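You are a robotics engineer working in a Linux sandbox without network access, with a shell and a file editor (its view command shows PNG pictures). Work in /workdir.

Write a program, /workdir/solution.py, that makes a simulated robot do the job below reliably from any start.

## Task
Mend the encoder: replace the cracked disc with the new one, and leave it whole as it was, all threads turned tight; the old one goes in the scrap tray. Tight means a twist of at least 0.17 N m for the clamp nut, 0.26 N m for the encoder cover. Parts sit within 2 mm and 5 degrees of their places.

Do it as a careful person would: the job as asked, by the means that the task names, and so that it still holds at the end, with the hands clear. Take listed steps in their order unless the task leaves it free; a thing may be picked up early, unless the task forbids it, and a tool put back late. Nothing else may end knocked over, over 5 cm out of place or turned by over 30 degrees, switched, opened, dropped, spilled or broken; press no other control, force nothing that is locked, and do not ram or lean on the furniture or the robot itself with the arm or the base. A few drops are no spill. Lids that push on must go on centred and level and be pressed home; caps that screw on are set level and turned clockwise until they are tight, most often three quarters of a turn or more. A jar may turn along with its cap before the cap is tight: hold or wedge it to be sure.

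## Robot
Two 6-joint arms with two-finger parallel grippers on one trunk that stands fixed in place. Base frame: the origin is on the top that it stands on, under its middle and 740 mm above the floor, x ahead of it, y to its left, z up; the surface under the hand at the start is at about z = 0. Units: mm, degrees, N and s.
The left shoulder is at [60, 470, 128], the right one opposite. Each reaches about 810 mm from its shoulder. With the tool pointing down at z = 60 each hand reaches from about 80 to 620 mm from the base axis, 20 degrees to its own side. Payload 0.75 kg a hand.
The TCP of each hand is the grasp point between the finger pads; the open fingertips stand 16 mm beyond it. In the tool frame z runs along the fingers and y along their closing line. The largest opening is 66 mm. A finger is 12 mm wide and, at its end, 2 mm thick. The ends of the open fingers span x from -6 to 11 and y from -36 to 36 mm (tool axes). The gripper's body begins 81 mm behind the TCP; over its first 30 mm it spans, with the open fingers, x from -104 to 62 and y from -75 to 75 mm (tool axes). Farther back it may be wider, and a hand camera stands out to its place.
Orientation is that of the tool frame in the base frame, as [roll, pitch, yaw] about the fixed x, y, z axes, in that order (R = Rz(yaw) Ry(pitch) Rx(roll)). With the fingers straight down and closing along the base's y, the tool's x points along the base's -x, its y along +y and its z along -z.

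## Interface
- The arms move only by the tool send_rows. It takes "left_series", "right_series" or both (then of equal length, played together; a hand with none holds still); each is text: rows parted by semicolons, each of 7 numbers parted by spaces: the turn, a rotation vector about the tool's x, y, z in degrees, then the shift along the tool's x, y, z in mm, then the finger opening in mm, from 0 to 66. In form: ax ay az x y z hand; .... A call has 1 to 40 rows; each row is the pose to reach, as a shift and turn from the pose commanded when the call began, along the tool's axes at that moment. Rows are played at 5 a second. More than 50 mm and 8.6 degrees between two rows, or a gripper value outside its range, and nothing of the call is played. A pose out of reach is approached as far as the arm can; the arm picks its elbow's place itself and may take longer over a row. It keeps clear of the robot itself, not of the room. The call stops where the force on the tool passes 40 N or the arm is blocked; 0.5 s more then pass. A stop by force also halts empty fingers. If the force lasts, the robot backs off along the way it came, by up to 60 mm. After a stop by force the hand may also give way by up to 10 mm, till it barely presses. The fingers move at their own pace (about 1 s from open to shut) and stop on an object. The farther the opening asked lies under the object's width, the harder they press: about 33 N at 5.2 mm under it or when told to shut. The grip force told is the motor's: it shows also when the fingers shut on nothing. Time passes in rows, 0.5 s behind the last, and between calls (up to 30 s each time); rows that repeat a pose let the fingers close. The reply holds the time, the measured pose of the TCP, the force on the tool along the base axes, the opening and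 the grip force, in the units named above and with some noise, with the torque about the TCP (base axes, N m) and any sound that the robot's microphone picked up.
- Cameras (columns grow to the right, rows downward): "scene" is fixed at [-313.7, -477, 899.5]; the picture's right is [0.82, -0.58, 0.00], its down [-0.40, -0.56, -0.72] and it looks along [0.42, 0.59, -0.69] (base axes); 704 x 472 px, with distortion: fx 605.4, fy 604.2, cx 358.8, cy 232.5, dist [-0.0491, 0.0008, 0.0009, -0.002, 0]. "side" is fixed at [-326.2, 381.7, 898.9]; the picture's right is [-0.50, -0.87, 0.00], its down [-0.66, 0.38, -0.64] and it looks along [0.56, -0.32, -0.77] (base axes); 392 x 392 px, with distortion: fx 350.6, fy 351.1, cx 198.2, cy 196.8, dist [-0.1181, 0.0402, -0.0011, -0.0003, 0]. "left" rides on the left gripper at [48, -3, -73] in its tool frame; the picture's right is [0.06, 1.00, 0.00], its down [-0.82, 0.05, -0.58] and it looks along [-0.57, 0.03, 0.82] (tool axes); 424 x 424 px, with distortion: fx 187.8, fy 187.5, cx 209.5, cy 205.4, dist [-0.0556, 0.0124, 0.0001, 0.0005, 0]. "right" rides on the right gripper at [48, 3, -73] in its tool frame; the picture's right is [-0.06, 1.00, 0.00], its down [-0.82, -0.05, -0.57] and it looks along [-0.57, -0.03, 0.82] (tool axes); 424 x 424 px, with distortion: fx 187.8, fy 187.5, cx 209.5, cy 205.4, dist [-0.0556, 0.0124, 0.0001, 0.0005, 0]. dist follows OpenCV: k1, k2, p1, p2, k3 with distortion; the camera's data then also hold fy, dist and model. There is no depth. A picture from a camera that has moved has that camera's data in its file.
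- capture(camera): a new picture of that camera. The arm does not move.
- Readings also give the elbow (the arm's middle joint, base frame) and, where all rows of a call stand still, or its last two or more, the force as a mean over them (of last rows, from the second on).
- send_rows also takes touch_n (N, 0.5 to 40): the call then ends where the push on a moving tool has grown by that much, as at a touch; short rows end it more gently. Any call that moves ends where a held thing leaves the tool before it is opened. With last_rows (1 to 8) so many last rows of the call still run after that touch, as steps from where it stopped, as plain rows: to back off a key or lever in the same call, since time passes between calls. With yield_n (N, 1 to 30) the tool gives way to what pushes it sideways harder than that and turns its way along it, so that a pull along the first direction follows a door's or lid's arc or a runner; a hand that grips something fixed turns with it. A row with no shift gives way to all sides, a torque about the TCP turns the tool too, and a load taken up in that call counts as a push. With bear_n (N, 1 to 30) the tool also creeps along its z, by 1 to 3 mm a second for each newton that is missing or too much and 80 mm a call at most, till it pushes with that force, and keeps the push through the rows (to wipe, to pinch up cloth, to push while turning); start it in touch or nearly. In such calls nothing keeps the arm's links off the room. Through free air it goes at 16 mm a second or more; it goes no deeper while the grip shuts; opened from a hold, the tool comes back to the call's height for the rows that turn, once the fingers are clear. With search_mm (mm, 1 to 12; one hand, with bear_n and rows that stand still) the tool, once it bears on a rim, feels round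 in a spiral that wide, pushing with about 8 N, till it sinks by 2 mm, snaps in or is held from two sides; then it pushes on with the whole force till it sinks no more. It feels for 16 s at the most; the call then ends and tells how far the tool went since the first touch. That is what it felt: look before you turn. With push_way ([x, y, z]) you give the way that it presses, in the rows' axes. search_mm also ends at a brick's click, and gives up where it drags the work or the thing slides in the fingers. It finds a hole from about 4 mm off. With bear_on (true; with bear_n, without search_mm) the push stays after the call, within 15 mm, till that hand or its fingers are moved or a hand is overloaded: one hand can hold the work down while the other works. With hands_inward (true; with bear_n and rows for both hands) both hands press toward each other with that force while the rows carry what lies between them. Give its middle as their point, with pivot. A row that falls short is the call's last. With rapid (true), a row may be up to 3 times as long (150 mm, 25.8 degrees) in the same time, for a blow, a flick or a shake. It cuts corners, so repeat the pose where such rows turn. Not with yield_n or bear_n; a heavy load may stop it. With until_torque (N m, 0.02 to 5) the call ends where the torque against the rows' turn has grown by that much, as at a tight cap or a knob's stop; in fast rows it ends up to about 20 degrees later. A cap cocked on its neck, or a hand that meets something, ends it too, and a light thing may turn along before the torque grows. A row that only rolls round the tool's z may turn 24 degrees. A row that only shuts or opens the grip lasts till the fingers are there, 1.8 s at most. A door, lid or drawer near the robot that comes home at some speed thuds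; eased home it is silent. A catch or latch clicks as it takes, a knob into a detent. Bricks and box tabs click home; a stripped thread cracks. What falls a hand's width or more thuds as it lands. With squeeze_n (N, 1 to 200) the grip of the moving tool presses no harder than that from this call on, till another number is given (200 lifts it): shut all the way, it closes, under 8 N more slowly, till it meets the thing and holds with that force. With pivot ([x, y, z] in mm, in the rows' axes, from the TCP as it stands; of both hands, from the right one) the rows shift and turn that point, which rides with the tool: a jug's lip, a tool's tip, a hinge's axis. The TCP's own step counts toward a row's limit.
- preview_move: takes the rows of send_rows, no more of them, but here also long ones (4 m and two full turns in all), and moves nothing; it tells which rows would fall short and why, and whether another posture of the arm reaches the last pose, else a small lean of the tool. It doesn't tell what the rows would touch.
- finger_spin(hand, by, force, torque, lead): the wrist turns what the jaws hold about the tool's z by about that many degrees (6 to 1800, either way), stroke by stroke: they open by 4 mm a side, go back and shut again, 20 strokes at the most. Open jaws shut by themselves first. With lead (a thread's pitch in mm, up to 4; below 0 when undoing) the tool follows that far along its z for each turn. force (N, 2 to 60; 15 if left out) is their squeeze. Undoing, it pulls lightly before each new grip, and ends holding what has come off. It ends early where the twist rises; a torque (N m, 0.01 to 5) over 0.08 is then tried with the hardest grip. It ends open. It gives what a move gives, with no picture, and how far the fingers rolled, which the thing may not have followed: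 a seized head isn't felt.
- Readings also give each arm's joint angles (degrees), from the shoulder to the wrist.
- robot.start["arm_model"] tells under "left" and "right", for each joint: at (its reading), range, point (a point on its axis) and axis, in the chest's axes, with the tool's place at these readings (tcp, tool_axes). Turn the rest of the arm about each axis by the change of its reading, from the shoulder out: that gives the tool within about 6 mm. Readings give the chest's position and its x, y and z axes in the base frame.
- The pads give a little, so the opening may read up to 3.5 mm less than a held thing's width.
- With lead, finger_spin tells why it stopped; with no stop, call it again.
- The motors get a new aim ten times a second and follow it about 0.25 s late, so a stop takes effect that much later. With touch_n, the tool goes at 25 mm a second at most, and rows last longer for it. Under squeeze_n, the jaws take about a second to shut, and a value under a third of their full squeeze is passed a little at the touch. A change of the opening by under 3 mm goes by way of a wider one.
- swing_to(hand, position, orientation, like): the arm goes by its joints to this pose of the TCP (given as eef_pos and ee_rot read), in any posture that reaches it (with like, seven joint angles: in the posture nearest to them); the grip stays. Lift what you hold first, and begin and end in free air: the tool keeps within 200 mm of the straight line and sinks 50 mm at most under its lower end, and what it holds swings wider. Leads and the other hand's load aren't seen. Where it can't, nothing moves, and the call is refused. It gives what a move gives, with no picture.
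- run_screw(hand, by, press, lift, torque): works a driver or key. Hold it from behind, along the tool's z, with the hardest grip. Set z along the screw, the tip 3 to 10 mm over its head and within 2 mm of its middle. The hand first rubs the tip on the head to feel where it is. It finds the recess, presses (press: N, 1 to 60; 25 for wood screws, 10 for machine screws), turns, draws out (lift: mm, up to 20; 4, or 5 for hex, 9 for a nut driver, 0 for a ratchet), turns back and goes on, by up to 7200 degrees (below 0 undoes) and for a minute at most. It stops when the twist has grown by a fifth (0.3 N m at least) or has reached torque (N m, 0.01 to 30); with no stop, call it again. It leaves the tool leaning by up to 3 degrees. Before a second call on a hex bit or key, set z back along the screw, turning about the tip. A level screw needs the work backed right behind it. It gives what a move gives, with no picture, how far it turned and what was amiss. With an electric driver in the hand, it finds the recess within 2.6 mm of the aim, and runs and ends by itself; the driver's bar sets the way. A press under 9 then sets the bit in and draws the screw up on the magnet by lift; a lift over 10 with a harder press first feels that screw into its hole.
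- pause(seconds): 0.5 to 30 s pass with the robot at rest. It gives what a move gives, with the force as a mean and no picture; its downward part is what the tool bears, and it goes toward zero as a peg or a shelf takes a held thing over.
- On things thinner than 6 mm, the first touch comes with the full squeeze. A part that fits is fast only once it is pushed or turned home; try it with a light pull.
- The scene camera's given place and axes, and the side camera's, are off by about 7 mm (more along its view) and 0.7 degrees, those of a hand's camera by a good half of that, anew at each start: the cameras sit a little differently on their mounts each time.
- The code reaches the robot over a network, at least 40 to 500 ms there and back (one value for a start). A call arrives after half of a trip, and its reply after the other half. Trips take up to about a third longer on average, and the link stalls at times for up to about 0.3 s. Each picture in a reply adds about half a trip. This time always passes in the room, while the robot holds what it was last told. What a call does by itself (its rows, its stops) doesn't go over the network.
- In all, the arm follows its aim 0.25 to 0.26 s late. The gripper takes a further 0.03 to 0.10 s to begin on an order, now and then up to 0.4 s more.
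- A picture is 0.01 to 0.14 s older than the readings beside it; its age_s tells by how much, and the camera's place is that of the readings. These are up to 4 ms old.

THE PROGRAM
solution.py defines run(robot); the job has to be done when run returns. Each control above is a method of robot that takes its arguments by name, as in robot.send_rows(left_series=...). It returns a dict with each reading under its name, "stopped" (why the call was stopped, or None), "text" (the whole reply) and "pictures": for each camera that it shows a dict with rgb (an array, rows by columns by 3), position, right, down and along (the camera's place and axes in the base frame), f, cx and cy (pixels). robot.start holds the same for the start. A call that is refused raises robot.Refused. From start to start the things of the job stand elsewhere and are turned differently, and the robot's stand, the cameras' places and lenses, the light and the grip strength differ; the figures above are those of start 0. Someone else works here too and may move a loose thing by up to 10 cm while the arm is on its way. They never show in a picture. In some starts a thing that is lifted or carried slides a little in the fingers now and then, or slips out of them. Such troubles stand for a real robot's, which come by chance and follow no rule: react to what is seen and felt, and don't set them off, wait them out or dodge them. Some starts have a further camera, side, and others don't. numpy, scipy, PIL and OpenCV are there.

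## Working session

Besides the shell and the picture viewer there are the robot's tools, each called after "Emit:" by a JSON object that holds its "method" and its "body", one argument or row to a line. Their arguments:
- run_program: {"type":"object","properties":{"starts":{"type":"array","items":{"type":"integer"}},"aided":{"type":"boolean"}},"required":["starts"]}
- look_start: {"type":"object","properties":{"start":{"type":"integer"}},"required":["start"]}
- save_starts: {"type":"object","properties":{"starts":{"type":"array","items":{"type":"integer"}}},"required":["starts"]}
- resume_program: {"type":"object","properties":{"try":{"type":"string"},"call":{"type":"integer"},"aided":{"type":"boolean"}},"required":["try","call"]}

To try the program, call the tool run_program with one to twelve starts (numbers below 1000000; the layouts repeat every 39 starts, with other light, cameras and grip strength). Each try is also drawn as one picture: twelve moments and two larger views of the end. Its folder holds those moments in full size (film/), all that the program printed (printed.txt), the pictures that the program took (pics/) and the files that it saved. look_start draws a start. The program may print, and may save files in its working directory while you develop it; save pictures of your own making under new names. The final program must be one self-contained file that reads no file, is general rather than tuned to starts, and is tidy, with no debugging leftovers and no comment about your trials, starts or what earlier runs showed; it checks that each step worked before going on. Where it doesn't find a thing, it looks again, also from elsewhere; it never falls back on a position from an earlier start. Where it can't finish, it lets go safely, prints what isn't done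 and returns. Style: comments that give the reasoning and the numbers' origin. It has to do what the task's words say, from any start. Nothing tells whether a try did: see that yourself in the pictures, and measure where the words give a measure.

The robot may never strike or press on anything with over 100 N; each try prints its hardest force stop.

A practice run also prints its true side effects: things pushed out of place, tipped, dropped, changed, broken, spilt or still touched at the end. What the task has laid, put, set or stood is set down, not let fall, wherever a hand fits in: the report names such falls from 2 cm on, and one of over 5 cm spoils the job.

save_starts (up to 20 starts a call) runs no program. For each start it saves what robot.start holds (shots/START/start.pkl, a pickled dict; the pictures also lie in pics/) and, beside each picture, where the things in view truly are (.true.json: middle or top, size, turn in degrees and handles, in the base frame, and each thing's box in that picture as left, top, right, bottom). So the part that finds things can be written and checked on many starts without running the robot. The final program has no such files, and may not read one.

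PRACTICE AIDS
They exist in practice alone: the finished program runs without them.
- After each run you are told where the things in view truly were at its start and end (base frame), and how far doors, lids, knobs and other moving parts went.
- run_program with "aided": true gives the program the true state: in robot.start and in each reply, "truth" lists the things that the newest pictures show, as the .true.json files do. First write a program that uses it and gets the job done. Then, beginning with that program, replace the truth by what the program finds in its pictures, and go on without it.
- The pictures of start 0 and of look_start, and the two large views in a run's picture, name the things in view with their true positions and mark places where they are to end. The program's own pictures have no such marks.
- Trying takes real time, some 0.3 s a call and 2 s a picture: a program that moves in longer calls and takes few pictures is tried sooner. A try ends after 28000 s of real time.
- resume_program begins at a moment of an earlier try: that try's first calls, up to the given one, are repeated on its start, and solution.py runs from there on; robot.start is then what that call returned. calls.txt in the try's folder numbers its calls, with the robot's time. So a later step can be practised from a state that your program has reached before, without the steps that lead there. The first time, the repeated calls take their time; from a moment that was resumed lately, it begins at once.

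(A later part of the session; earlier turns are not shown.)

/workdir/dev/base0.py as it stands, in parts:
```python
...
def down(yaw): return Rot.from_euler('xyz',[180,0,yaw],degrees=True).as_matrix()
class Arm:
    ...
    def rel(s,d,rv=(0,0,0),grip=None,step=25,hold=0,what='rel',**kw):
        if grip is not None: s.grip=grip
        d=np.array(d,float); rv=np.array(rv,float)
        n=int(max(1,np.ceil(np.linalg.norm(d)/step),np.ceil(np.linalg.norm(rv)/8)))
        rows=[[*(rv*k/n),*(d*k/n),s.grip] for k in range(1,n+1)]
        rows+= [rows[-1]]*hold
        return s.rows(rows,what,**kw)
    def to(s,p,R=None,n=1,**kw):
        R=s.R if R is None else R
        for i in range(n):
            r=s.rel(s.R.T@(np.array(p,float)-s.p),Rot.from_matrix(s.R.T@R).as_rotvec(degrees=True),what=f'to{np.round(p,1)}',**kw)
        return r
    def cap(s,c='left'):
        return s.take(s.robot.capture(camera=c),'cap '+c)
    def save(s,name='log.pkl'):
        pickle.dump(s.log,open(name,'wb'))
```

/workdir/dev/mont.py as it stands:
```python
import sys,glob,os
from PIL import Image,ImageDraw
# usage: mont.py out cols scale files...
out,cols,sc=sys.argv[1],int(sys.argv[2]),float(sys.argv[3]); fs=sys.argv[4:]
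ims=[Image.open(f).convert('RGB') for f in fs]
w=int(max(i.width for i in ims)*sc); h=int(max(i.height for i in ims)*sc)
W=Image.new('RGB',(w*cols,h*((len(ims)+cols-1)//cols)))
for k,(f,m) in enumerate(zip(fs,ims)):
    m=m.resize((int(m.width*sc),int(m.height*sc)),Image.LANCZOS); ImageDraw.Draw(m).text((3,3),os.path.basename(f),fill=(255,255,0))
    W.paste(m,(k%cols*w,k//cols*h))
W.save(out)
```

Emit:
{"method": "resume_program", "body": {
  "try": "runs/006_start0",
  "call": 49,
  "aided": true
}}

```text
start 0: the program ran to its end; ended at 295 s after 37 calls; force stops 0; side effects: none; picture: runs/007_start0/film.png
truly, at the start (base frame, mm): new disc middle [169.0, 338.0, 8.0], turned -102.0 degrees; encoder cover middle [175.0, 140.0, 82.0], turned -90.0 degrees; encoder scrap top [215.0, -90.0, 4.0], turned -90.0 degrees; leaflet middle [388.0, 174.0, 133.0], turned -88.0 degrees; disc carrier middle [102.0, 316.0, 11.0], turned -82.0 degrees; card tray left back ear middle [234.0, -558.0, 2.0], turned to 0.0 degrees (shut 90.0, open 0.0); card tray left inner wall middle [145.0, -488.0, 2.0], turned to 0.0 degrees (shut 90.0, open 0.0); card tray left wall top middle [145.0, -520.0, 2.0], turned to 0.0 degrees (shut 90.0, open 0.0); leaflet middle [474.0, -680.0, 133.0], turned -90.0 degrees; card tray left outer wall middle [145.0, -552.0, 2.0], turned to 0.0 degrees (shut 90.0, open 0.0); card tray back wall middle [236.0, -680.0, 2.0], turned to 0.0 degrees (shut 90.0, open 0.0); card tray middle [145.0, -680.0, 2.0], turned -90.0 degrees; blue impeller middle [50.0, -320.0, 23.0], turned -79.0 degrees; red impeller middle [320.0, -770.0, 23.0], turned -90.0 degrees
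truly, at the end (base frame, mm): new disc middle [169.0, 338.0, 8.0], turned -102.0 degrees; clamp nut middle [175.0, 140.0, 93.0], turned -90.0 degrees; encoder cover middle [224.0, 252.0, 28.0], turned 175.0 degrees; cracked disc middle [175.0, 140.0, 76.0], turned -90.0 degrees; encoder scrap top [215.0, -90.0, 4.0], turned -90.0 degrees; leaflet middle [388.0, 174.0, 133.0], turned -88.0 degrees; disc carrier middle [102.0, 316.0, 11.0], turned -82.0 degrees; scrap tray middle [215.0, -90.0, 12.0], turned -90.0 degrees; card tray left back ear middle [234.0, -558.0, 2.0], turned to 0.0 degrees (shut 90.0, open 0.0); card tray left inner wall middle [145.0, -488.0, 2.0], turned to 0.0 degrees (shut 90.0, open 0.0); card tray left wall top middle [145.0, -520.0, 2.0], turned to 0.0 degrees (shut 90.0, open 0.0); leaflet middle [474.0, -680.0, 133.0], turned -90.0 degrees; card tray left outer wall middle [145.0, -552.0, 2.0], turned to 0.0 degrees (shut 90.0, open 0.0); card tray back wall middle [236.0, -680.0, 2.0], turned to 0.0 degrees (shut 90.0, open 0.0); card tray middle [145.0, -680.0, 2.0], turned -90.0 degrees; blue impeller middle [50.0, -320.0, 23.0], turned -79.0 degrees
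truly, parts that move: card tray left back ear turns from 90 (shut) to 0 (open) degrees: 0 at the start, 0 to 0 on the way, 0 at the end; card tray left inner wall turns from 90 (shut) to 0 (open) degrees: 0 at the start, 0 to 0 on the way, 0 at the end; card tray left wall top turns from 90 (shut) to 0 (open) degrees: 0 at the start, 0 to 0 on the way, 0 at the end; card tray left outer wall turns from 90 (shut) to 0 (open) degrees: 0 at the start, 0 to 0 on the way, 0 at the end; card tray back wall turns from 90 (shut) to 0 (open) degrees: 0 at the start, 0 to 0 on the way, 0 at the end
0.1 q [70.5, 2.4, 0.0, 109.5, 0.2, 68.2, 0.2] None [] []
to[177 140 112] t 279.6 [176.3, 140.6, 111.2] [-179.9, -0.1, 109.9] F [0.9, -0.3, 1.6] M [0.07, 0.04, 0.06] w 66.0 0.0 q [70.5, 2.5, 0.0, 109.9, 0.2, 67.8, 0.2] None [] []
cap left t None None None F None M None w None None q None None ['taken'] ['left']
    {'name': 'encoder cover', 'centre': [224.0, 252.0, 28.0], 'size': [79.0, 79.0, 56.0], 'yaw': 175.0, 'tilt': 0, 'foot_top_z': [0.0, 56.0]}
    {'name': 'clamp nut', 'centre': [175.0, 140.0, 93.0], 'size': [25.0, 25.0, 19.0], 'yaw': -90.0, 'tilt': 0, 'foot_top_z': [84.0, 103.0]}
    {'name': 'cracked disc', 'centre': [175.0, 140.0, 76.0], 'size': [60.0, 60.0, 16.0], 'yaw': -90.0, 'tilt': 0, 'foot_top_z': [68.0, 84.0]}
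cap scene t None None None F None M None w None None q None None ['taken'] ['scene']
cap side t None None None F None M None w None None q None None ['taken'] ['side']
to[177 140 115] t 283.5 [177.4, 141.9, 110.3] [179.5, 0.0, 179.6] F [0.1, 0.5, -0.9] M [-0.04, 0.04, -0.08] w 66.0 0.1 q [70.4, 2.6, 0.0, 110.0, -0.1, 68.0, 70.0] None [] []
to[177 140 115] t 284.5 [176.3, 142.7, 111.0] [179.2, -0.3, 179.8] F [-0.2, 1.1, -1.7] M [-0.03, -0.04, -0.01] w 66.0 0.1 q [70.4, 2.6, 0.0, 109.8, 0.0, 68.5, 70.2] None [] []
cap left t None None None F None M None w None None q None None ['taken'] ['left']
to[177 140 115] t 287.5 [177.3, 138.5, 114.4] [179.9, -0.1, -109.8] F [0.1, -0.2, -1.0] M [0.01, 0.02, -0.03] w 66.0 0.1 q [70.4, 2.5, 0.0, 109.2, 0.2, 68.2, 140.5] None [] []
to[177 140 115] t 288.5 [177.6, 138.1, 115.8] [-179.9, -0.3, -109.7] F [0.6, -3.7, -1.5] M [-0.02, 0.01, -0.03] w 66.0 0.0 q [70.4, 2.3, 0.0, 109.2, 0.1, 68.1, 140.6] None [] []
cap left t None None None F None M None w None None q None None ['taken'] ['left']
to[177 140 115] t 293.4 [177.6, 141.0, 116.7] [179.9, -0.2, 110.6] F [1.6, -1.8, -0.8] M [-0.05, 0.04, 0.09] w 66.0 0.0 q [70.4, 2.1, 0.0, 109.2, -0.2, 68.9, 1.0] None [] []
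to[177 140 115] t 294.4 [178.4, 139.5, 116.8] [179.8, 0.3, 109.9] F [1.3, -4.1, 0.5] M [0.05, 0.05, 0.06] w 66.0 0.2 q [70.4, 2.1, 0.0, 109.2, -0.2, 68.4, 0.4] None [] []
cap left t None None None F None M None w None None q None None ['taken'] ['left']
['new disc', 'encoder cover', 'encoder scrap', 'leaflet', 'disc carrier', 'scrap tray', 'card tray left back ear', 'card tray left inner wall', 'card tray left wall top', 'card tray left outer wall', 'card tray back wall', 'card tray', 'blue impeller', 'red impeller', 'clamp nut', 'cracked disc']
```

```bash
cd /workdir; cut -c1-200 runs/007_start0/printed.txt | grep -v '^cap' | head -18; ls runs/007_start0/pics/*.png; python3 dev/mont.py /tmp/a.png 4 1.1 $(ls runs/007_start0/pics/*_left.png | tail -12)
```

```text
start t 249.0 [178.5, 140.8, 111.2] [-179.4, 0.0, 45.9] F [-0.6, -0.1, -1.2] M [-0.02, 0.05, 0.07] w 60.0 0.0 q [70.0, 2.8, 0.0, 109.5, 0.2, 68.3, -64.2] None [] []
to[177.5 140.  106. ] t 251.6 [178.3, 139.1, 108.3] [-180.0, 0.3, 109.3] F [0.0, -1.1, 0.6] M [-0.05, -0.06, -0.11] w 60.0 0.0 q [70.3, 2.8, 0.0, 110.1, 0.0, 66.9, -0.4] None [] []
to[177.5 140.  106. ] t 252.6 [178.2, 139.0, 108.2] [-180.0, 0.3, 110.0] F [0.3, -1.1, 2.9] M [0.04, -0.03, -0.1] w 60.0 0.0 q [70.3, 2.8, 0.0, 110.1, 0.0, 66.9, 0.3] None [] []
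rel t 254.6 [177.8, 139.5, 107.5] [-180.0, 0.3, 110.0] F [1.2, -1.0, 2.4] M [0.08, 0.01, -0.01] w 47.1 32.6 q [70.3, 2.8, 0.0, 110.3, 0.0, 66.7, 0.3] None [] []
rel t 255.8 [176.5, 143.0, 110.1] [-179.9, -1.2, 110.0] F [-0.3, 0.1, -5.0] M [-0.05, -0.04, -0.04] w 47.1 32.9 q [70.4, 2.8, 0.0, 109.7, 0.1, 68.7, 0.3] None [] []
rel t 257.5 [177.0, 141.5, 129.5] [-179.9, -1.6, 110.0] F [-0.2, 0.0, -4.7] M [-0.05, -0.04, 0.0] w 47.1 33.1 q [70.4, 2.1, 0.0, 106.7, 0.1, 72.9, 0.3] None [] []
to[177.5 140.  180. ] t 259.3 [177.4, 142.0, 177.9] [179.9, 0.1, 110.0] F [0.7, -0.7, -3.8] M [-0.07, 0.0, -0.02] w 47.1 33.0 q [70.4, -1.3, 0.0, 101.2, -0.1, 80.0, 0.3] None [] []
    {'name': 'encoder cover', 'centre': [174.0, 142.0, 157.0], 'size': [79.0, 79.0, 56.0], 'yaw': 175.0, 'tilt': 2, 'foot_top_z': [127.0, 187.0]}
to[225 255 180] t 261.6 [222.9, 251.2, 185.5] [-180.0, 1.4, 110.1] F [1.7, -3.0, -0.8] M [-0.01, -0.07, 0.05] w 47.1 33.5 q [53.0, -16.5, 0.0, 115.6, 0.4, 79.6, -17.0] None [] []
to[225 255  70] t 263.4 [224.5, 254.0, 74.5] [-179.7, 0.7, 109.8] F [0.3, -0.7, 1.0] M [0.02, 0.0, 0.05] w 47.1 33.2 q [52.3, -8.4, 0.0, 130.4, 0.6, 57.4, -18.2] None [] []
rel t 267.0 [226.4, 252.3, 49.0] [-179.7, 1.3, 109.9] F [-0.9, -1.6, 2.2] M [0.2, -0.11, 0.03] w 47.1 32.6 q [52.1, -5.1, 0.0, 132.8, 0.8, 51.2, -18.5] stopped in row 10 (left hand): the force on the 
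    {'name': 'encoder cover', 'centre': [224.0, 252.0, 28.0], 'size': [79.0, 79.0, 56.0], 'yaw': 175.0, 'tilt': 0, 'foot_top_z': [0.0, 56.0]}
    {'name': 'clamp nut', 'centre': [175.0, 140.0, 93.0], 'size': [25.0, 25.0, 19.0], 'yaw': -90.0, 'tilt': 0, 'foot_top_z': [84.0, 103.0]}
    {'name': 'cracked disc', 'centre': [175.0, 140.0, 76.0], 'size': [60.0, 60.0, 16.0], 'yaw': -90.0, 'tilt': 0, 'foot_top_z': [68.0, 84.0]}
rel t 269.2 [227.2, 252.8, 49.0] [180.0, 1.2, 110.0] F [0.9, 0.1, 0.3] M [0.0, 0.03, -0.03] w 66.0 0.2 q [52.1, -5.1, 0.0, 132.8, 0.5, 51.2, -18.3] None [] []
to[225 255 170] t 271.0 [224.0, 257.1, 165.2] [-179.3, -0.8, 109.7] F [-0.2, 1.3, -2.0] M [-0.06, -0.01, -0.05] w 66.0 0.0 q [52.1, -15.0, 0.0, 118.1, 0.4, 77.8, -18.3] None [] []
to[177 140 170] t 273.5 [179.3, 142.6, 175.1] [179.7, 0.5, 110.4] F [-0.8, 5.1, -1.9] M [-0.06, 0.03, -0.03] w 66.0 0.1 q [70.1, -1.4, 0.0, 101.9, -0.3, 79.1, 0.5] None [] []
to[177 140 170] t 274.5 [178.6, 139.5, 170.5] [179.7, -0.1, 110.1] F [-1.9, 4.0, -1.8] M [-0.05, -0.06, -0.01] w 66.0 0.1 q [70.4, -0.4, 0.0, 101.6, -0.3, 79.0, 0.5] None [] []
runs/007_start0/pics/066_left.png
runs/007_start0/pics/068_left.png
runs/007_start0/pics/070_left.png
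runs/007_start0/pics/074_left.png
runs/007_start0/pics/076_left.png
runs/007_start0/pics/079_left.png
runs/007_start0/pics/082_left.png
runs/007_start0/pics/085_left.png
runs/007_start0/pics/089_left.png
runs/007_start0/pics/090_scene.png
runs/007_start0/pics/091_side.png
runs/007_start0/pics/094_left.png
runs/007_start0/pics/097_left.png
runs/007_start0/pics/100_left.png
```

View /tmp/a.png

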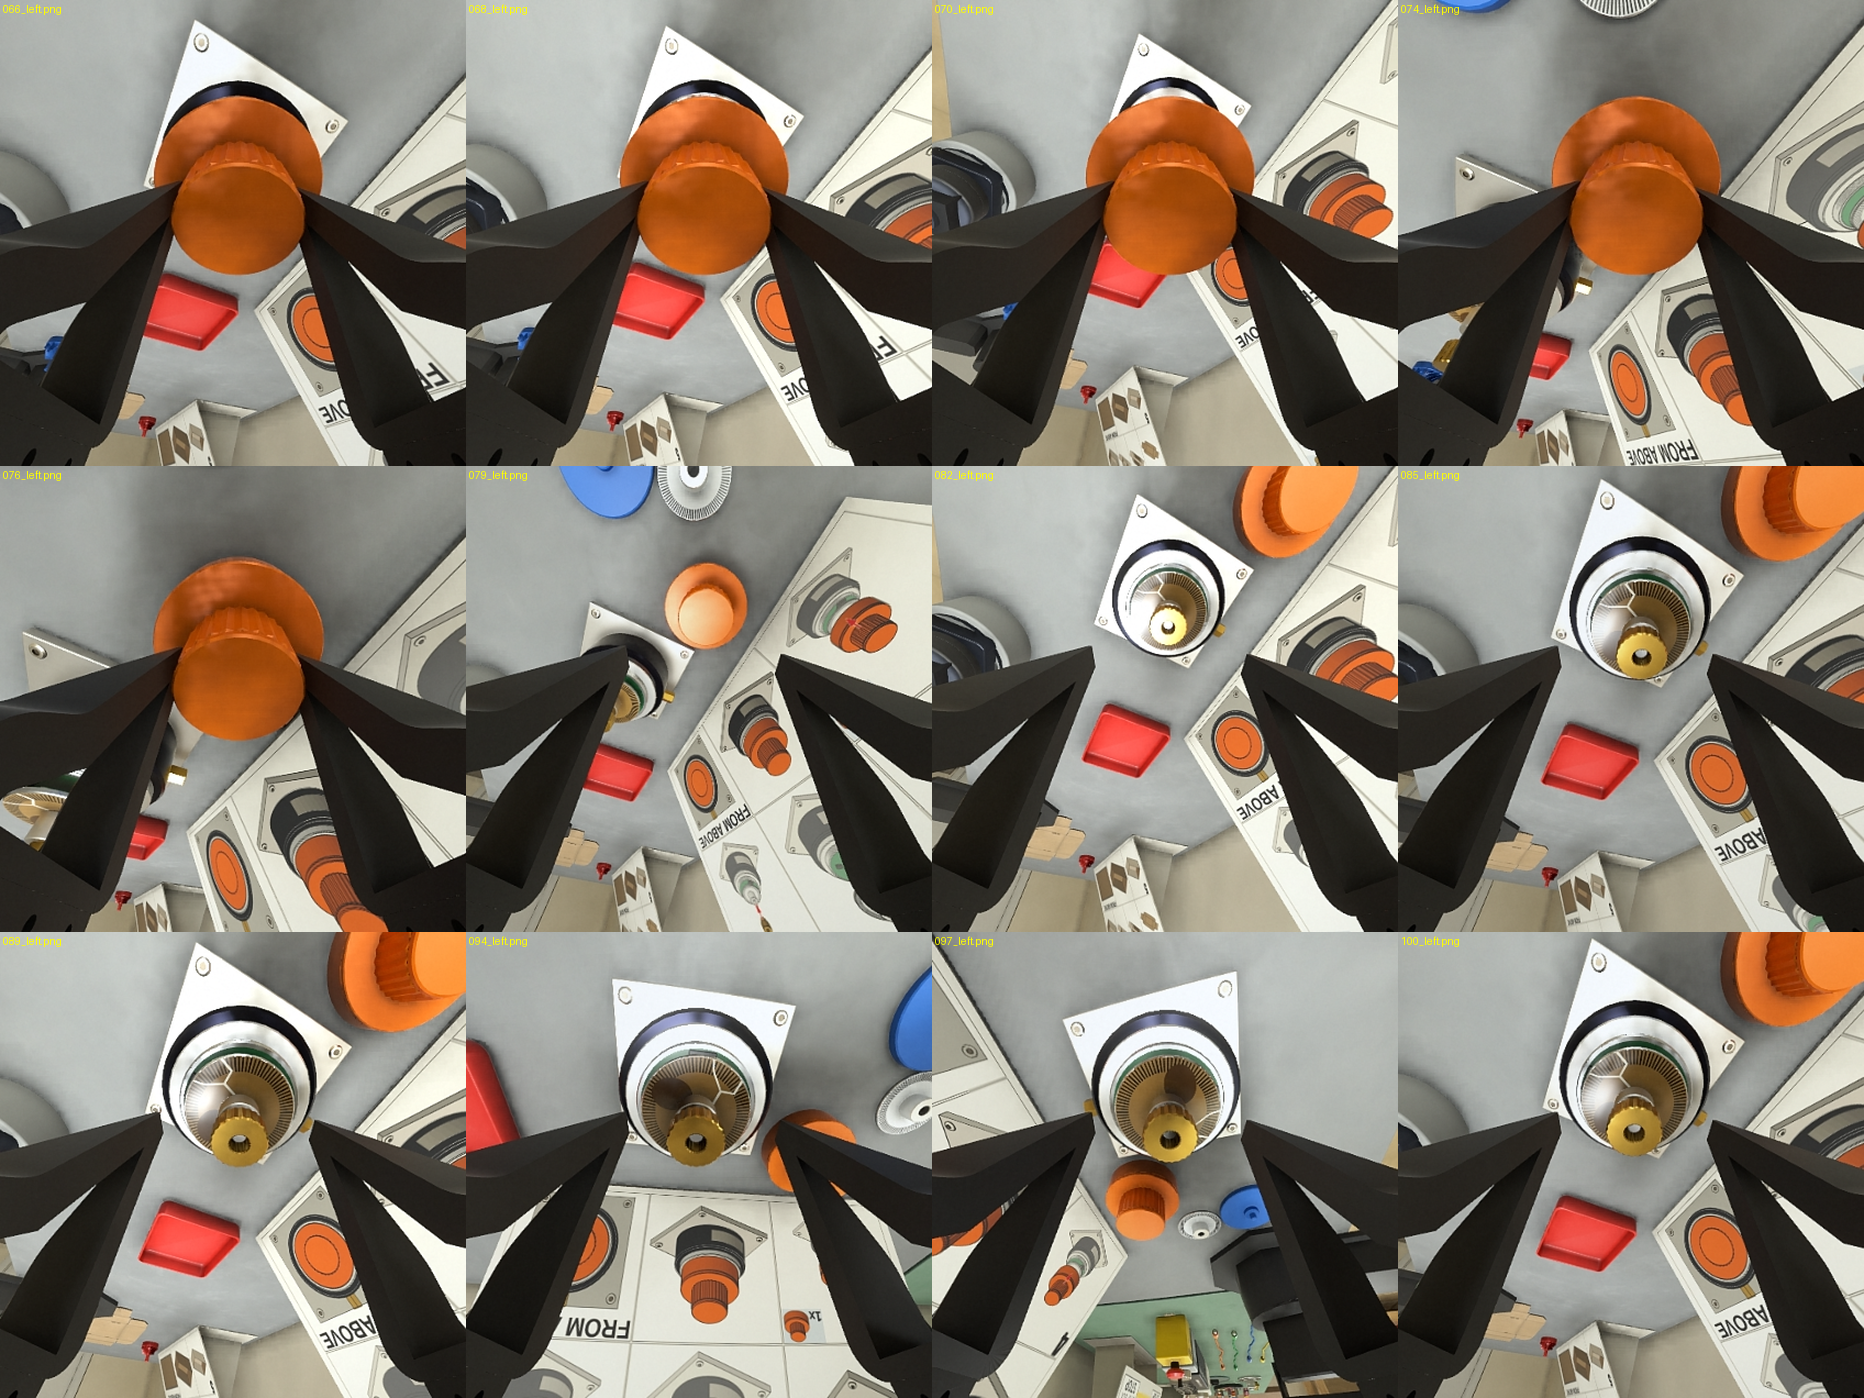

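```bash
cd /workdir; tail -3 runs/007_start0/calls.txt; cat > dev/e5.py <<'E'
def run(robot):
    a=Arm(robot)
    def tr():
        for k in a.truth:
            if k in('clamp nut','cracked disc'): print('   ',a.truth[k])
    try:
        a.grip=40
        R=down(110)
        a.to([177.5,139.5,112],R,n=1)
        a.rows([[0,0,20*i,0,0,0,40] for i in range(1,7)],'back')
        a.to([177.5,139.5,105],down(-10),n=2); a.cap()
        for k in range(8):
            a.rel([0,0,0],grip=0,hold=3,squeeze_n=200); 
            z0=a.p[2]
            a.rel([0,0,-8],hold=2); a.cap(); tr()
            if a.r['left_contact_force'][2]>-8: break
            a.rel([0,0,8],hold=1)
            rows=[[0,0,-20*i,0,0,-i*20/360*1.,0] for i in range(1,13)]
            a.rows(rows[:2],'turn')
            a.rows(rows[:10],'turn'); a.cap(); tr()
            a.rel([0,0,0],grip=36,hold=2)
            rows=[[0,0,20*i,0,0,0,36] for i in range(1,13)]
            a.rows(rows,'back')
        a.rel([0,0,-15]); a.cap(); tr()
        a.rel([0,0,-25]); a.cap(); tr()
        a.to(a.p,R); a.cap()
        a.to([70,220,150],R); 
        a.to([70,220,45],R); a.cap()
        a.rel([0,0,30],step=3,touch_n=8); a.cap(); tr()
        a.rel([0,0,0],grip=40,hold=2)
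        a.to([70,220,60],R); a.cap(); tr()
        a.to([70,220,150],R); a.cap()
        a.to([177.5,139.5,130],R,n=2); a.cap()
        a.to([177.5,139.5,100],R,n=2); a.cap()
        a.to([177.5,139.5,89],R,n=2); a.cap()
        a.rel([0,0,0],grip=0,hold=3); a.cap()
        a.rel([0,0,-10],hold=1); a.cap(); tr()
        a.rel([0,0,-20],hold=1); a.cap(); tr()
        a.rel([0,0,-20],hold=1); a.cap(); tr()
    finally:
        a.save()
E
cat dev/base0.py dev/e5.py > solution.py
```

```text
84 293.4 s send_rows
85 294.4 s send_rows
86 294.7 s capture
```

Emit:
{"method": "resume_program", "body": {
  "try": "runs/007_start0",
  "call": 86,
  "aided": true
}}

```text
start 0: the program ran to its end; ended at 452 s after 110 calls; force stops 1, the hardest at 47 N; side effects: encoder nut is still touched; picture: runs/008_start0/film.png
truly, at the start (base frame, mm): new disc middle [169.0, 338.0, 8.0], turned -102.0 degrees; encoder cover middle [175.0, 140.0, 82.0], turned -90.0 degrees; encoder scrap top [215.0, -90.0, 4.0], turned -90.0 degrees; leaflet middle [388.0, 174.0, 133.0], turned -88.0 degrees; disc carrier middle [102.0, 316.0, 11.0], turned -82.0 degrees; card tray left back ear middle [234.0, -558.0, 2.0], turned to 0.0 degrees (shut 90.0, open 0.0); card tray left inner wall middle [145.0, -488.0, 2.0], turned to 0.0 degrees (shut 90.0, open 0.0); card tray left wall top middle [145.0, -520.0, 2.0], turned to 0.0 degrees (shut 90.0, open 0.0); leaflet middle [474.0, -680.0, 133.0], turned -90.0 degrees; card tray left outer wall middle [145.0, -552.0, 2.0], turned to 0.0 degrees (shut 90.0, open 0.0); card tray back wall middle [236.0, -680.0, 2.0], turned to 0.0 degrees (shut 90.0, open 0.0); card tray middle [145.0, -680.0, 2.0], turned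 -90.0 degrees; blue impeller middle [50.0, -320.0, 23.0], turned -79.0 degrees; red impeller middle [320.0, -770.0, 23.0], turned -90.0 degrees
truly, at the end (base frame, mm): new disc middle [169.0, 338.0, 8.0], turned -102.0 degrees; clamp nut middle [175.0, 140.0, 100.0], turned 17.0 degrees; encoder cover middle [224.0, 252.0, 28.0], turned 175.0 degrees; cracked disc middle [175.0, 140.0, 76.0], turned -93.0 degrees; encoder scrap top [215.0, -90.0, 4.0], turned -90.0 degrees; leaflet middle [388.0, 174.0, 133.0], turned -88.0 degrees; disc carrier middle [102.0, 316.0, 11.0], turned -82.0 degrees; scrap tray middle [215.0, -90.0, 12.0], turned -90.0 degrees; card tray left back ear middle [234.0, -558.0, 2.0], turned to 0.0 degrees (shut 90.0, open 0.0); card tray left inner wall middle [145.0, -488.0, 2.0], turned to 0.0 degrees (shut 90.0, open 0.0); card tray left wall top middle [145.0, -520.0, 2.0], turned to 0.0 degrees (shut 90.0, open 0.0); leaflet middle [474.0, -680.0, 133.0], turned -90.0 degrees; card tray left outer wall middle [145.0, -552.0, 2.0], turned to 0.0 degrees (shut 90.0, open 0.0); card tray back wall middle [236.0, -680.0, 2.0], turned to 0.0 degrees (shut 90.0, open 0.0); card tray middle [145.0, -680.0, 2.0], turned -90.0 degrees; blue impeller middle [50.0, -320.0, 23.0], turned -79.0 degrees
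truly, parts that move: card tray left back ear turns from 90 (shut) to 0 (open) degrees: 0 at the start, 0 to 0 on the way, 0 at the end; card tray left inner wall turns from 90 (shut) to 0 (open) degrees: 0 at the start, 0 to 0 on the way, 0 at the end; card tray left wall top turns from 90 (shut) to 0 (open) degrees: 0 at the start, 0 to 0 on the way, 0 at the end; card tray left outer wall turns from 90 (shut) to 0 (open) degrees: 0 at the start, 0 to 0 on the way, 0 at the end; card tray back wall turns from 90 (shut) to 0 (open) degrees: 0 at the start, 0 to 0 on the way, 0 at the end
0 q [70.3, 4.4, 0.0, 112.0, 0.0, 63.9, 0.2] None [] []
to[177.5 139.5  89. ] t 443.8 [178.2, 139.1, 87.8] [-180.0, -0.1, 110.0] F [1.1, -0.6, 1.5] M [0.05, 0.0, -0.05] w 39.9 0.0 q [70.3, 4.6, 0.0, 112.0, 0.0, 63.5, 0.3] None [] []
cap left t None None None F None M None w None None q None None ['taken'] ['left']
rel t 446.2 [178.1, 138.7, 87.1] [180.0, 0.0, 110.0] F [1.5, -0.4, 4.8] M [0.08, -0.03, -0.05] w 20.7 33.1 q [70.4, 4.7, 0.0, 112.1, 0.0, 63.2, 0.3] None [] []
cap left t None None None F None M None w None None q None None ['taken'] ['left']
rel t 447.9 [177.4, 139.0, 88.9] [-179.9, -0.3, 110.0] F [2.0, -5.3, -5.8] M [-0.19, -0.08, -0.05] w 20.7 33.1 q [70.4, 4.7, 0.0, 111.7, 0.1, 63.9, 0.4] None [] []
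cap left t None None None F None M None w None None q None None ['taken'] ['left']
    {'name': 'clamp nut', 'centre': [175.0, 140.0, 100.0], 'size': [25.0, 25.0, 19.0], 'yaw': 18.0, 'tilt': 0, 'foot_top_z': [91.0, 110.0]}
    {'name': 'cracked disc', 'centre': [175.0, 140.0, 78.0], 'size': [60.0, 60.0, 16.0], 'yaw': -89.0, 'tilt': 1, 'foot_top_z': [70.0, 87.0]}
rel t 449.5 [176.8, 140.7, 97.6] [179.7, -2.1, 110.3] F [3.4, -7.9, -25.1] M [-0.14, -0.25, -0.02] w 21.0 33.1 q [70.6, 4.7, 0.0, 109.9, -0.3, 67.5, 1.0] None [] []
cap left t None None None F None M None w None None q None None ['taken'] ['left']
    {'name': 'clamp nut', 'centre': [175.0, 140.0, 100.0], 'size': [25.0, 25.0, 19.0], 'yaw': 17.0, 'tilt': 0, 'foot_top_z': [91.0, 110.0]}
    {'name': 'cracked disc', 'centre': [175.0, 140.0, 83.0], 'size': [60.0, 60.0, 16.0], 'yaw': -90.0, 'tilt': 0, 'foot_top_z': [74.0, 91.0]}
rel t 451.2 [175.8, 143.0, 102.5] [179.7, -3.3, 110.6] F [0.1, -0.2, -0.7] M [0.02, 0.03, 0.01] w 21.6 32.8 q [70.6, 4.7, 0.0, 109.0, -0.3, 69.7, 1.3] stopped in row 2 (left hand): the force on the tool passed its limit at 47 N (the readings are from after the stop); the commanded pose is now the measured one ['stops so far: 1, the hardest at 47 N', 'stopped in row 2 (left hand): the force on the tool passed its limit at 47 N (the readings are from after the stop); the commanded pose is now the measured one'] []
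cap left t None None None F None M None w None None q None None ['taken'] ['left']
    {'name': 'clamp nut', 'centre': [175.0, 140.0, 100.0], 'size': [25.0, 25.0, 19.0], 'yaw': 17.0, 'tilt': 0, 'foot_top_z': [91.0, 110.0]}
    {'name': 'cracked disc', 'centre': [175.0, 140.0, 76.0], 'size': [60.0, 60.0, 16.0], 'yaw': -93.0, 'tilt': 0, 'foot_top_z': [68.0, 84.0]}
```

```bash
cd /workdir; cut -c1-175 runs/008_start0/printed.txt | grep -v '^cap' | grep -v cracked | sed -e 's/q \[.*, \([-0-9.]*\)\]/q6 \1/' -e "s/'size.*19.0\], //"| head -100
```

```text
start t 294.7 [178.3, 139.5, 116.7] [179.8, 0.3, 109.8] F [1.0, -2.9, 0.4] M [0.04, 0.03, 0.05] w 66.0 0.0 q6 0.3 None ['taken'] ['left']
to[177.5 139.5 112. ] t 296.4 [176.8, 139.1, 115.4] [-179.8, 0.5, 109.8] F [0.5, -1.9, 2.3] M [0.1, 0.02, 0.01] w 39.9 0.0 q6 0.1 None [] []
back t 298.5 [177.1, 138.9, 114.2] [179.4, -0.2, -9.9] F [-0.9, 0.4, 0.2] M [-0.01, -0.03, 0.0] w 39.9 0.0 q6 -119.6 None [] []
to[177.5 139.5 105. ] t 299.5 [178.1, 138.4, 108.1] [179.6, -0.3, -10.3] F [-0.4, 0.3, 2.5] M [0.03, 0.01, 0.04] w 39.9 0.1 q6 -119.9 None 
to[177.5 139.5 105. ] t 300.5 [177.3, 140.2, 104.4] [179.9, 0.0, -10.4] F [-0.5, -0.2, 2.8] M [0.06, 0.08, 0.01] w 39.9 0.1 q6 -119.9 None [
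rel t 303.0 [176.9, 140.0, 103.5] [-180.0, 0.1, -10.0] F [0.3, -1.4, 1.6] M [-0.06, -0.02, -0.07] w 23.4 33.4 q6 -119.6 None [] []
rel t 304.4 [176.9, 140.0, 103.5] [-179.8, 0.2, -10.0] F [2.3, -7.4, -9.9] M [-0.02, -0.07, -0.01] w 23.4 33.2 q6 -119.6 None [] []
    {'name': 'clamp nut', 'centre': [175.0, 140.0, 93.0], 'yaw': -90.0, 'tilt': 0, 'foot_top_z': [84.0, 103.0]}
rel t 306.1 [176.9, 139.9, 103.5] [-179.8, 0.2, -10.0] F [2.4, -2.2, 8.2] M [0.32, 0.03, 0.0] w 23.4 32.9 q6 -119.6 None [] []
turn t 307.2 [177.0, 139.4, 103.7] [-180.0, -0.1, 29.1] F [1.6, -0.8, 1.2] M [-0.16, -0.13, -0.03] w 23.4 33.1 q6 -80.3 None [] []
turn t 310.0 [177.6, 140.2, 103.7] [179.9, 0.2, -131.2] F [-1.0, 0.7, 0.0] M [-0.21, -0.27, -0.11] w 23.4 32.8 q6 119.2 None [] []
    {'name': 'clamp nut', 'centre': [175.0, 140.0, 94.0], 'yaw': 150.0, 'tilt': 0, 'foot_top_z': [85.0, 104.0]}
rel t 312.1 [176.4, 141.0, 103.7] [179.5, 0.1, -130.2] F [0.0, 1.3, 0.7] M [-0.04, -0.04, -0.04] w 35.4 0.0 q6 120.0 None [] []
back t 315.3 [176.7, 141.0, 102.3] [-179.6, 0.4, -9.5] F [0.2, -1.0, 1.5] M [-0.01, -0.03, 0.03] w 35.4 0.0 q6 -119.2 None [] []
rel t 317.1 [176.5, 140.0, 102.3] [-179.9, 0.3, -9.8] F [0.3, -2.7, 1.2] M [0.04, 0.03, 0.05] w 23.7 33.1 q6 -119.5 None [] []
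rel t 318.5 [176.5, 140.0, 102.3] [-179.8, 0.4, -9.8] F [1.0, -5.6, -15.2] M [-0.17, -0.11, 0.03] w 23.7 32.6 q6 -119.5 None [] []
    {'name': 'clamp nut', 'centre': [175.0, 140.0, 94.0], 'yaw': 150.0, 'tilt': 0, 'foot_top_z': [85.0, 104.0]}
rel t 320.1 [176.5, 140.0, 102.3] [-179.7, 0.5, -9.8] F [1.6, -5.3, 1.7] M [0.15, 0.03, -0.01] w 23.7 32.4 q6 -119.5 None [] []
turn t 321.4 [176.5, 139.3, 102.3] [-179.8, 0.0, 29.3] F [0.4, -3.4, 0.0] M [-0.18, -0.03, -0.08] w 23.7 32.1 q6 -80.1 None [] []
turn t 324.2 [178.2, 140.6, 102.5] [179.7, 0.2, -130.6] F [0.4, -0.7, 1.6] M [-0.19, -0.23, -0.13] w 23.7 33.1 q6 119.7 None [] []
    {'name': 'clamp nut', 'centre': [175.0, 140.0, 95.0], 'yaw': 29.0, 'tilt': 0, 'foot_top_z': [86.0, 105.0]}
rel t 326.2 [177.9, 140.9, 102.5] [179.6, 0.3, -130.2] F [0.9, -0.7, 1.6] M [-0.03, -0.03, -0.08] w 35.7 0.0 q6 120.1 None [] []
back t 329.4 [176.8, 142.2, 101.5] [-179.3, 0.4, -8.9] F [0.5, 0.7, 0.2] M [-0.01, 0.02, 0.05] w 35.7 0.1 q6 -118.6 None [] []
rel t 331.4 [176.7, 139.6, 101.5] [-179.8, 0.2, -9.5] F [-0.5, -1.0, 0.1] M [-0.27, 0.0, 0.08] w 23.4 33.4 q6 -119.0 None [] []
rel t 332.8 [176.8, 139.7, 101.6] [-179.6, 0.2, -9.8] F [3.0, -7.9, -16.5] M [-0.23, -0.14, 0.04] w 23.4 32.7 q6 -119.3 None [] []
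    {'name': 'clamp nut', 'centre': [175.0, 140.0, 95.0], 'yaw': 28.0, 'tilt': 0, 'foot_top_z': [86.0, 105.0]}
rel t 334.4 [176.8, 139.6, 101.6] [-179.6, 0.3, -9.9] F [1.4, -3.9, -0.2] M [0.16, -0.05, 0.05] w 23.4 33.4 q6 -119.4 None [] []
turn t 335.6 [176.8, 139.2, 101.6] [-179.7, 0.0, 29.0] F [2.0, -5.6, -0.2] M [-0.19, -0.08, -0.07] w 23.4 33.0 q6 -80.5 None [] []
turn t 338.4 [177.8, 140.2, 102.0] [179.7, 0.2, -130.6] F [0.6, -1.5, -0.1] M [-0.23, -0.25, -0.08] w 23.4 32.7 q6 119.7 None [] []
    {'name': 'clamp nut', 'centre': [175.0, 140.0, 96.0], 'yaw': -92.0, 'tilt': 0, 'foot_top_z': [86.0, 105.0]}
rel t 340.5 [177.3, 141.2, 102.0] [179.4, 0.3, -130.3] F [0.3, -0.7, 0.0] M [-0.05, -0.06, -0.06] w 35.4 0.0 q6 120.0 None [] []
back t 343.7 [176.8, 141.5, 101.7] [-179.3, 0.4, -9.4] F [0.4, -0.2, 0.7] M [-0.03, -0.04, 0.01] w 35.4 0.1 q6 -119.0 None [] []
rel t 345.5 [176.6, 140.0, 101.7] [-179.8, 0.4, -9.9] F [0.5, -5.2, 0.5] M [0.06, 0.04, 0.09] w 23.4 32.8 q6 -119.6 None [] []
rel t 346.9 [176.6, 140.0, 101.8] [-179.7, 0.4, -10.0] F [1.6, -7.1, -18.8] M [-0.2, -0.12, 0.02] w 23.4 33.5 q6 -119.6 None [] []
    {'name': 'clamp nut', 'centre': [175.0, 140.0, 96.0], 'yaw': -92.0, 'tilt': 0, 'foot_top_z': [86.0, 105.0]}
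rel t 348.5 [176.6, 140.0, 101.7] [-179.7, 0.4, -10.0] F [1.6, -3.2, 2.9] M [0.1, 0.05, 0.0] w 23.4 33.4 q6 -119.6 None [] []
turn t 349.7 [176.5, 139.2, 102.0] [-179.8, 0.0, 29.4] F [0.7, -2.2, -0.8] M [-0.16, -0.01, -0.07] w 23.4 33.0 q6 -80.1 None [] []
turn t 352.6 [178.0, 140.5, 102.4] [179.6, 0.2, -130.8] F [-0.2, -3.2, -2.1] M [-0.22, -0.26, -0.08] w 23.4 33.3 q6 119.4 None [] []
    {'name': 'clamp nut', 'centre': [175.0, 140.0, 97.0], 'yaw': 148.0, 'tilt': 0, 'foot_top_z': [87.0, 106.0]}
rel t 354.6 [177.4, 141.9, 102.4] [179.2, 0.4, -130.1] F [-0.3, -0.8, -0.7] M [-0.04, -0.06, -0.08] w 36.3 0.0 q6 120.0 None [] []
back t 357.9 [177.0, 142.0, 102.4] [-179.2, 0.5, -9.4] F [0.8, -2.4, -0.7] M [-0.03, 0.0, 0.1] w 36.3 0.0 q6 -119.1 None [] []
rel t 359.9 [176.7, 139.9, 102.1] [-179.8, 0.3, -9.7] F [2.1, -6.2, -0.6] M [0.04, 0.03, 0.07] w 23.7 33.0 q6 -119.3 None [] []
rel t 361.4 [176.7, 139.9, 102.1] [-179.7, 0.3, -9.7] F [2.8, -9.9, -16.9] M [-0.22, -0.07, 0.07] w 23.7 33.1 q6 -119.3 None [] []
    {'name': 'clamp nut', 'centre': [175.0, 140.0, 97.0], 'yaw': 145.0, 'tilt': 0, 'foot_top_z': [87.0, 106.0]}
rel t 363.0 [176.7, 139.9, 102.1] [-179.7, 0.3, -9.7] F [3.1, -7.1, 0.2] M [0.08, 0.01, 0.01] w 23.7 32.7 q6 -119.3 None [] []
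turn t 364.2 [176.7, 139.2, 102.7] [-179.7, 0.0, 29.1] F [2.3, -4.9, -3.9] M [-0.08, 0.01, -0.04] w 23.7 32.9 q6 -80.3 None [] []
turn t 367.0 [177.9, 140.6, 103.0] [179.6, 0.3, -130.6] F [0.4, -1.8, -0.3] M [-0.2, -0.24, -0.09] w 23.7 32.9 q6 119.6 None [] []
    {'name': 'clamp nut', 'centre': [175.0, 140.0, 98.0], 'yaw': 22.0, 'tilt': 0, 'foot_top_z': [88.0, 107.0]}
rel t 369.1 [177.4, 142.0, 103.1] [179.2, 0.5, -130.0] F [0.8, -0.5, -0.8] M [0.0, -0.07, -0.04] w 35.7 0.1 q6 120.3 None [] []
back t 372.3 [177.2, 141.9, 103.0] [-179.2, 0.4, -9.2] F [1.1, -1.2, -0.2] M [-0.1, -0.03, 0.06] w 35.7 0.0 q6 -118.8 None [] []
rel t 374.1 [176.6, 139.9, 103.2] [-179.7, 0.2, -9.7] F [1.2, -4.8, 0.4] M [0.05, 0.02, 0.07] w 23.7 32.8 q6 -119.2 None [] []
rel t 375.5 [176.6, 140.0, 103.3] [-179.6, 0.2, -9.7] F [2.4, -6.9, -16.8] M [-0.21, -0.08, 0.04] w 23.7 32.9 q6 -119.2 None [] []
    {'name': 'clamp nut', 'centre': [175.0, 140.0, 98.0], 'yaw': 21.0, 'tilt': 0, 'foot_top_z': [88.0, 107.0]}
rel t 377.1 [176.6, 139.9, 103.2] [-179.6, 0.2, -9.7] F [3.1, -5.1, 0.8] M [0.14, -0.01, 0.07] w 23.7 33.1 q6 -119.2 None [] []
turn t 378.3 [176.6, 139.2, 103.2] [-179.8, 0.0, 29.4] F [1.6, -4.1, 0.6] M [-0.18, -0.11, -0.05] w 23.7 33.6 q6 -80.1 None [] []
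turn t 381.1 [178.0, 140.2, 103.5] [179.7, 0.3, -130.6] F [0.7, -1.6, 0.0] M [-0.28, -0.25, -0.06] w 23.7 32.9 q6 119.7 None [] []
    {'name': 'clamp nut', 'centre': [175.0, 140.0, 98.0], 'yaw': -98.0, 'tilt': 0, 'foot_top_z': [89.0, 108.0]}
rel t 383.3 [177.2, 141.8, 103.8] [179.3, 0.5, -130.0] F [0.6, 0.9, -0.3] M [-0.01, -0.07, -0.05] w 35.7 0.1 q6 120.4 None [] []
back t 386.5 [176.6, 141.5, 103.9] [-179.2, 0.3, -9.1] F [0.5, -1.2, -0.6] M [-0.08, -0.01, 0.07] w 35.7 0.1 q6 -118.5 None [] []
rel t 388.5 [176.1, 140.0, 104.1] [-179.6, 0.3, -9.7] F [1.4, -2.5, -0.1] M [0.07, 0.0, 0.04] w 23.4 32.8 q6 -119.2 None [] []
rel t 389.9 [176.1, 140.0, 104.1] [-179.5, 0.4, -9.8] F [0.7, -4.7, -17.7] M [-0.15, -0.13, 0.09] w 23.4 33.0 q6 -119.3 None [] []
    {'name': 'clamp nut', 'centre': [175.0, 140.0, 98.0], 'yaw': -99.0, 'tilt': 0, 'foot_top_z': [89.0, 108.0]}
rel t 391.6 [176.1, 139.9, 104.1] [-179.5, 0.4, -9.8] F [-0.7, -3.2, -1.1] M [0.06, 0.01, 0.09] w 23.4 32.4 q6 -119.3 None [] []
turn t 392.8 [176.3, 138.8, 104.2] [-179.6, 0.1, 29.0] F [2.0, -3.9, -0.6] M [-0.13, -0.1, -0.1] w 23.4 33.2 q6 -80.6 None [] []
turn t 395.6 [178.4, 140.8, 105.0] [179.5, 0.3, -130.7] F [1.6, -3.2, -1.2] M [-0.26, -0.23, -0.11] w 23.4 33.3 q6 119.5 None [] []
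    {'name': 'clamp nut', 'centre': [175.0, 140.0, 99.0], 'yaw': 140.0, 'tilt': 0, 'foot_top_z': [90.0, 109.0]}
rel t 397.6 [177.6, 142.2, 104.8] [179.1, 0.5, -129.9] F [0.2, -1.1, -0.3] M [-0.04, -0.05, -0.08] w 36.3 0.0 q6 120.3 None [] []
back t 400.9 [177.2, 141.3, 104.7] [-179.2, 0.3, -9.1] F [1.5, 0.8, 0.6] M [0.01, 0.0, 0.06] w 36.3 0.0 q6 -118.7 None [] []
rel t 402.9 [177.2, 139.7, 104.4] [-179.6, 0.1, -10.0] F [1.5, -3.8, 0.2] M [-0.02, 0.01, 0.05] w 23.4 32.6 q6 -119.4 None [] []
rel t 404.3 [177.2, 139.7, 104.6] [-179.4, 0.2, -10.0] F [1.8, -5.8, -18.5] M [-0.17, -0.14, -0.01] w 23.4 32.9 q6 -119.4 None [] []
    {'name': 'clamp nut', 'centre': [175.0, 140.0, 99.0], 'yaw': 139.0, 'tilt': 0, 'foot_top_z': [90.0, 109.0]}
rel t 405.9 [177.2, 139.7, 104.5] [-179.3, 0.2, -10.0] F [1.2, -3.6, -0.7] M [0.26, -0.01, -0.03] w 23.4 33.0 q6 -119.4 None [] []
turn t 407.1 [177.3, 139.6, 104.6] [-179.4, -0.2, 29.1] F [1.1, -3.4, -1.1] M [-0.31, -0.2, -0.05] w 23.4 33.2 q6 -80.4 None [] []
turn t 409.9 [177.2, 139.8, 104.9] [179.4, 0.4, -130.8] F [1.3, -2.0, -1.1] M [0.0, -0.04, -0.1] w 22.8 33.2 q6 119.6 None [] []
    {'name': 'clamp nut', 'centre': [175.0, 140.0, 100.0], 'yaw': 18.0, 'tilt': 0, 'foot_top_z': [91.0, 110.0]}
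rel t 412.0 [175.6, 141.4, 104.7] [178.9, 0.6, -130.1] F [0.6, 0.1, -0.2] M [-0.05, -0.02, -0.05] w 35.7 0.0 q6 120.4 None [] []
back t 415.3 [175.6, 141.3, 103.2] [-179.2, 0.6, -9.6] F [0.7, -3.0, -0.8] M [-0.01, -0.01, 0.04] w 35.7 0.0 q6 -119.1 None [] []
rel t 416.3 [174.9, 145.4, 114.4] [-178.2, 0.9, -9.8] F [1.3, -0.4, -2.8] M [-0.02, -0.02, 0.02] w 35.7 0.5 q6 -119.3 None [] []
    {'name': 'clamp nut', 'centre': [175.0, 140.0, 100.0], 'yaw': 18.0, 'tilt': 0, 'foot_top_z': [91.0, 110.0]}
rel t 417.8 [175.8, 142.7, 139.3] [-178.2, 0.9, -9.9] F [1.1, 0.6, -1.4] M [-0.08, -0.01, 0.05] w 35.7 0.1 q6 -119.4 None [] []
    {'name': 'clamp nut', 'centre': [175.0, 140.0, 100.0], 'yaw': 18.0, 'tilt': 0, 'foot_top_z': [91.0, 110.0]}
to[175.8 142.7 139.3] t 422.1 [177.7, 140.4, 143.6] [-180.0, 0.8, 109.5] F [1.8, -3.9, -0.5] M [0.05, 0.03, -0.05] w 35.7 0.2 q6 -0.2 None [
to[ 70 220 150] t 424.6 [70.0, 217.5, 150.8] [179.9, 0.7, 110.3] F [0.2, -3.4, 0.6] M [-0.05, 0.04, -0.06] w 35.7 0.0 q6 18.3 None [] []
to[ 70 220  45] t 426.4 [69.2, 219.6, 50.5] [-179.8, 0.8, 110.1] F [-0.3, -1.1, 1.7] M [0.06, 0.01, 0.01] w 35.7 0.0 q6 18.1 None [] []
rel t 429.6 [69.3, 218.6, 19.4] [-179.9, 0.5, 110.1] F [0.1, -0.1, 2.2] M [0.07, 0.0, -0.03] w 35.7 0.1 q6 18.1 None [] []
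    {'name': 'clamp nut', 'centre': [175.0, 140.0, 100.0], 'yaw': 18.0, 'tilt': 0, 'foot_top_z': [91.0, 110.0]}
rel t 431.9 [68.4, 219.1, 18.5] [-179.7, 0.5, 110.2] F [0.1, -1.5, 1.6] M [0.04, 0.0, 0.05] w 39.9 0.1 q6 17.9 None [] []
to[ 70 220  60] t 433.1 [68.5, 226.1, 54.3] [179.7, -1.4, 109.9] F [0.6, 0.7, -2.9] M [-0.01, 0.04, 0.08] w 39.9 0.1 q6 17.7 None [] []
    {'name': 'clamp nut', 'centre': [175.0, 140.0, 100.0], 'yaw': 18.0, 'tilt': 0, 'foot_top_z': [91.0, 110.0]}
to[ 70 220 150] t 435.1 [69.7, 220.1, 146.8] [179.8, -0.1, 109.7] F [-1.0, 0.1, -2.3] M [0.0, -0.01, 0.02] w 39.9 0.1 q6 17.6 None [] []
to[177.5 139.5 130. ] t 437.6 [176.6, 140.7, 135.5] [-179.6, 0.6, 110.2] F [-2.8, 3.3, -1.5] M [-0.01, -0.04, 0.03] w 39.9 0.1 q6 0.3 None [
to[177.5 139.5 130. ] t 438.8 [177.7, 139.8, 130.7] [-179.9, -0.2, 110.0] F [-1.1, 4.8, -2.1] M [-0.02, 0.0, 0.02] w 39.9 0.1 q6 0.2 None []
to[177.5 139.5 100. ] t 440.4 [179.9, 135.4, 106.9] [180.0, 0.9, 110.0] F [0.4, -0.7, 2.2] M [0.03, 0.03, -0.01] w 39.9 0.0 q6 0.2 None [] [
to[177.5 139.5 100. ] t 441.4 [178.2, 140.2, 99.6] [-180.0, 0.3, 110.0] F [-0.5, -0.3, 2.0] M [-0.01, -0.01, 0.0] w 39.9 0.1 q6 0.2 None [] 
to[177.5 139.5  89. ] t 442.8 [178.1, 140.1, 89.7] [-180.0, -0.2, 110.0] F [0.3, -0.4, 2.5] M [0.02, 0.01, -0.04] w 39.9 0.0 q6 0.2 None [] 
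to[177.5 139.5  89. ] t 443.8 [178.2, 139.1, 87.8] [-180.0, -0.1, 110.0] F [1.1, -0.6, 1.5] M [0.05, 0.0, -0.05] w 39.9 0.0 q6 0.3 None [] [
rel t 446.2 [178.1, 138.7, 87.1] [180.0, 0.0, 110.0] F [1.5, -0.4, 4.8] M [0.08, -0.03, -0.05] w 20.7 33.1 q6 0.3 None [] []
rel t 447.9 [177.4, 139.0, 88.9] [-179.9, -0.3, 110.0] F [2.0, -5.3, -5.8] M [-0.19, -0.08, -0.05] w 20.7 33.1 q6 0.4 None [] []
    {'name': 'clamp nut', 'centre': [175.0, 140.0, 100.0], 'yaw': 18.0, 'tilt': 0, 'foot_top_z': [91.0, 110.0]}
rel t 449.5 [176.8, 140.7, 97.6] [179.7, -2.1, 110.3] F [3.4, -7.9, -25.1] M [-0.14, -0.25, -0.02] w 21.0 33.1 q6 1.0 None [] []
```

```bash
cd /workdir; grep -n " 415.3 s" runs/008_start0/calls.txt; python3 - <<'E'
s=open('dev/e5.py').read()
i=s.index("        a.to([177.5,139.5,112]"); j=s.index("        for k in range(8):")
s=s[:i]+"        a.to([177.,139.5,110],down(-10),n=2); a.cap()\n"+s[j:]
s=s.replace("-i*20/360*1.,0]","-i*20/360*1.25,0]")
open('dev/e5.py','w').write(s)
E
cat dev/base0.py dev/e5.py > solution.py
cat > dev/pr.sh <<'E'
#!/bin/bash
grep -v '^cap' $1/printed.txt | sed -e 's/q \[[^]]*, \([-0-9.]*\)\]/q6 \1/' -e "s/'size': \[[^]]*\], //" -e 's/None \[\] \[\]//' -e "s/{'name': //" | cut -c1-${2:-200}
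E
chmod +x dev/pr.sh
```

```text
163:163 415.3 s send_rows
```

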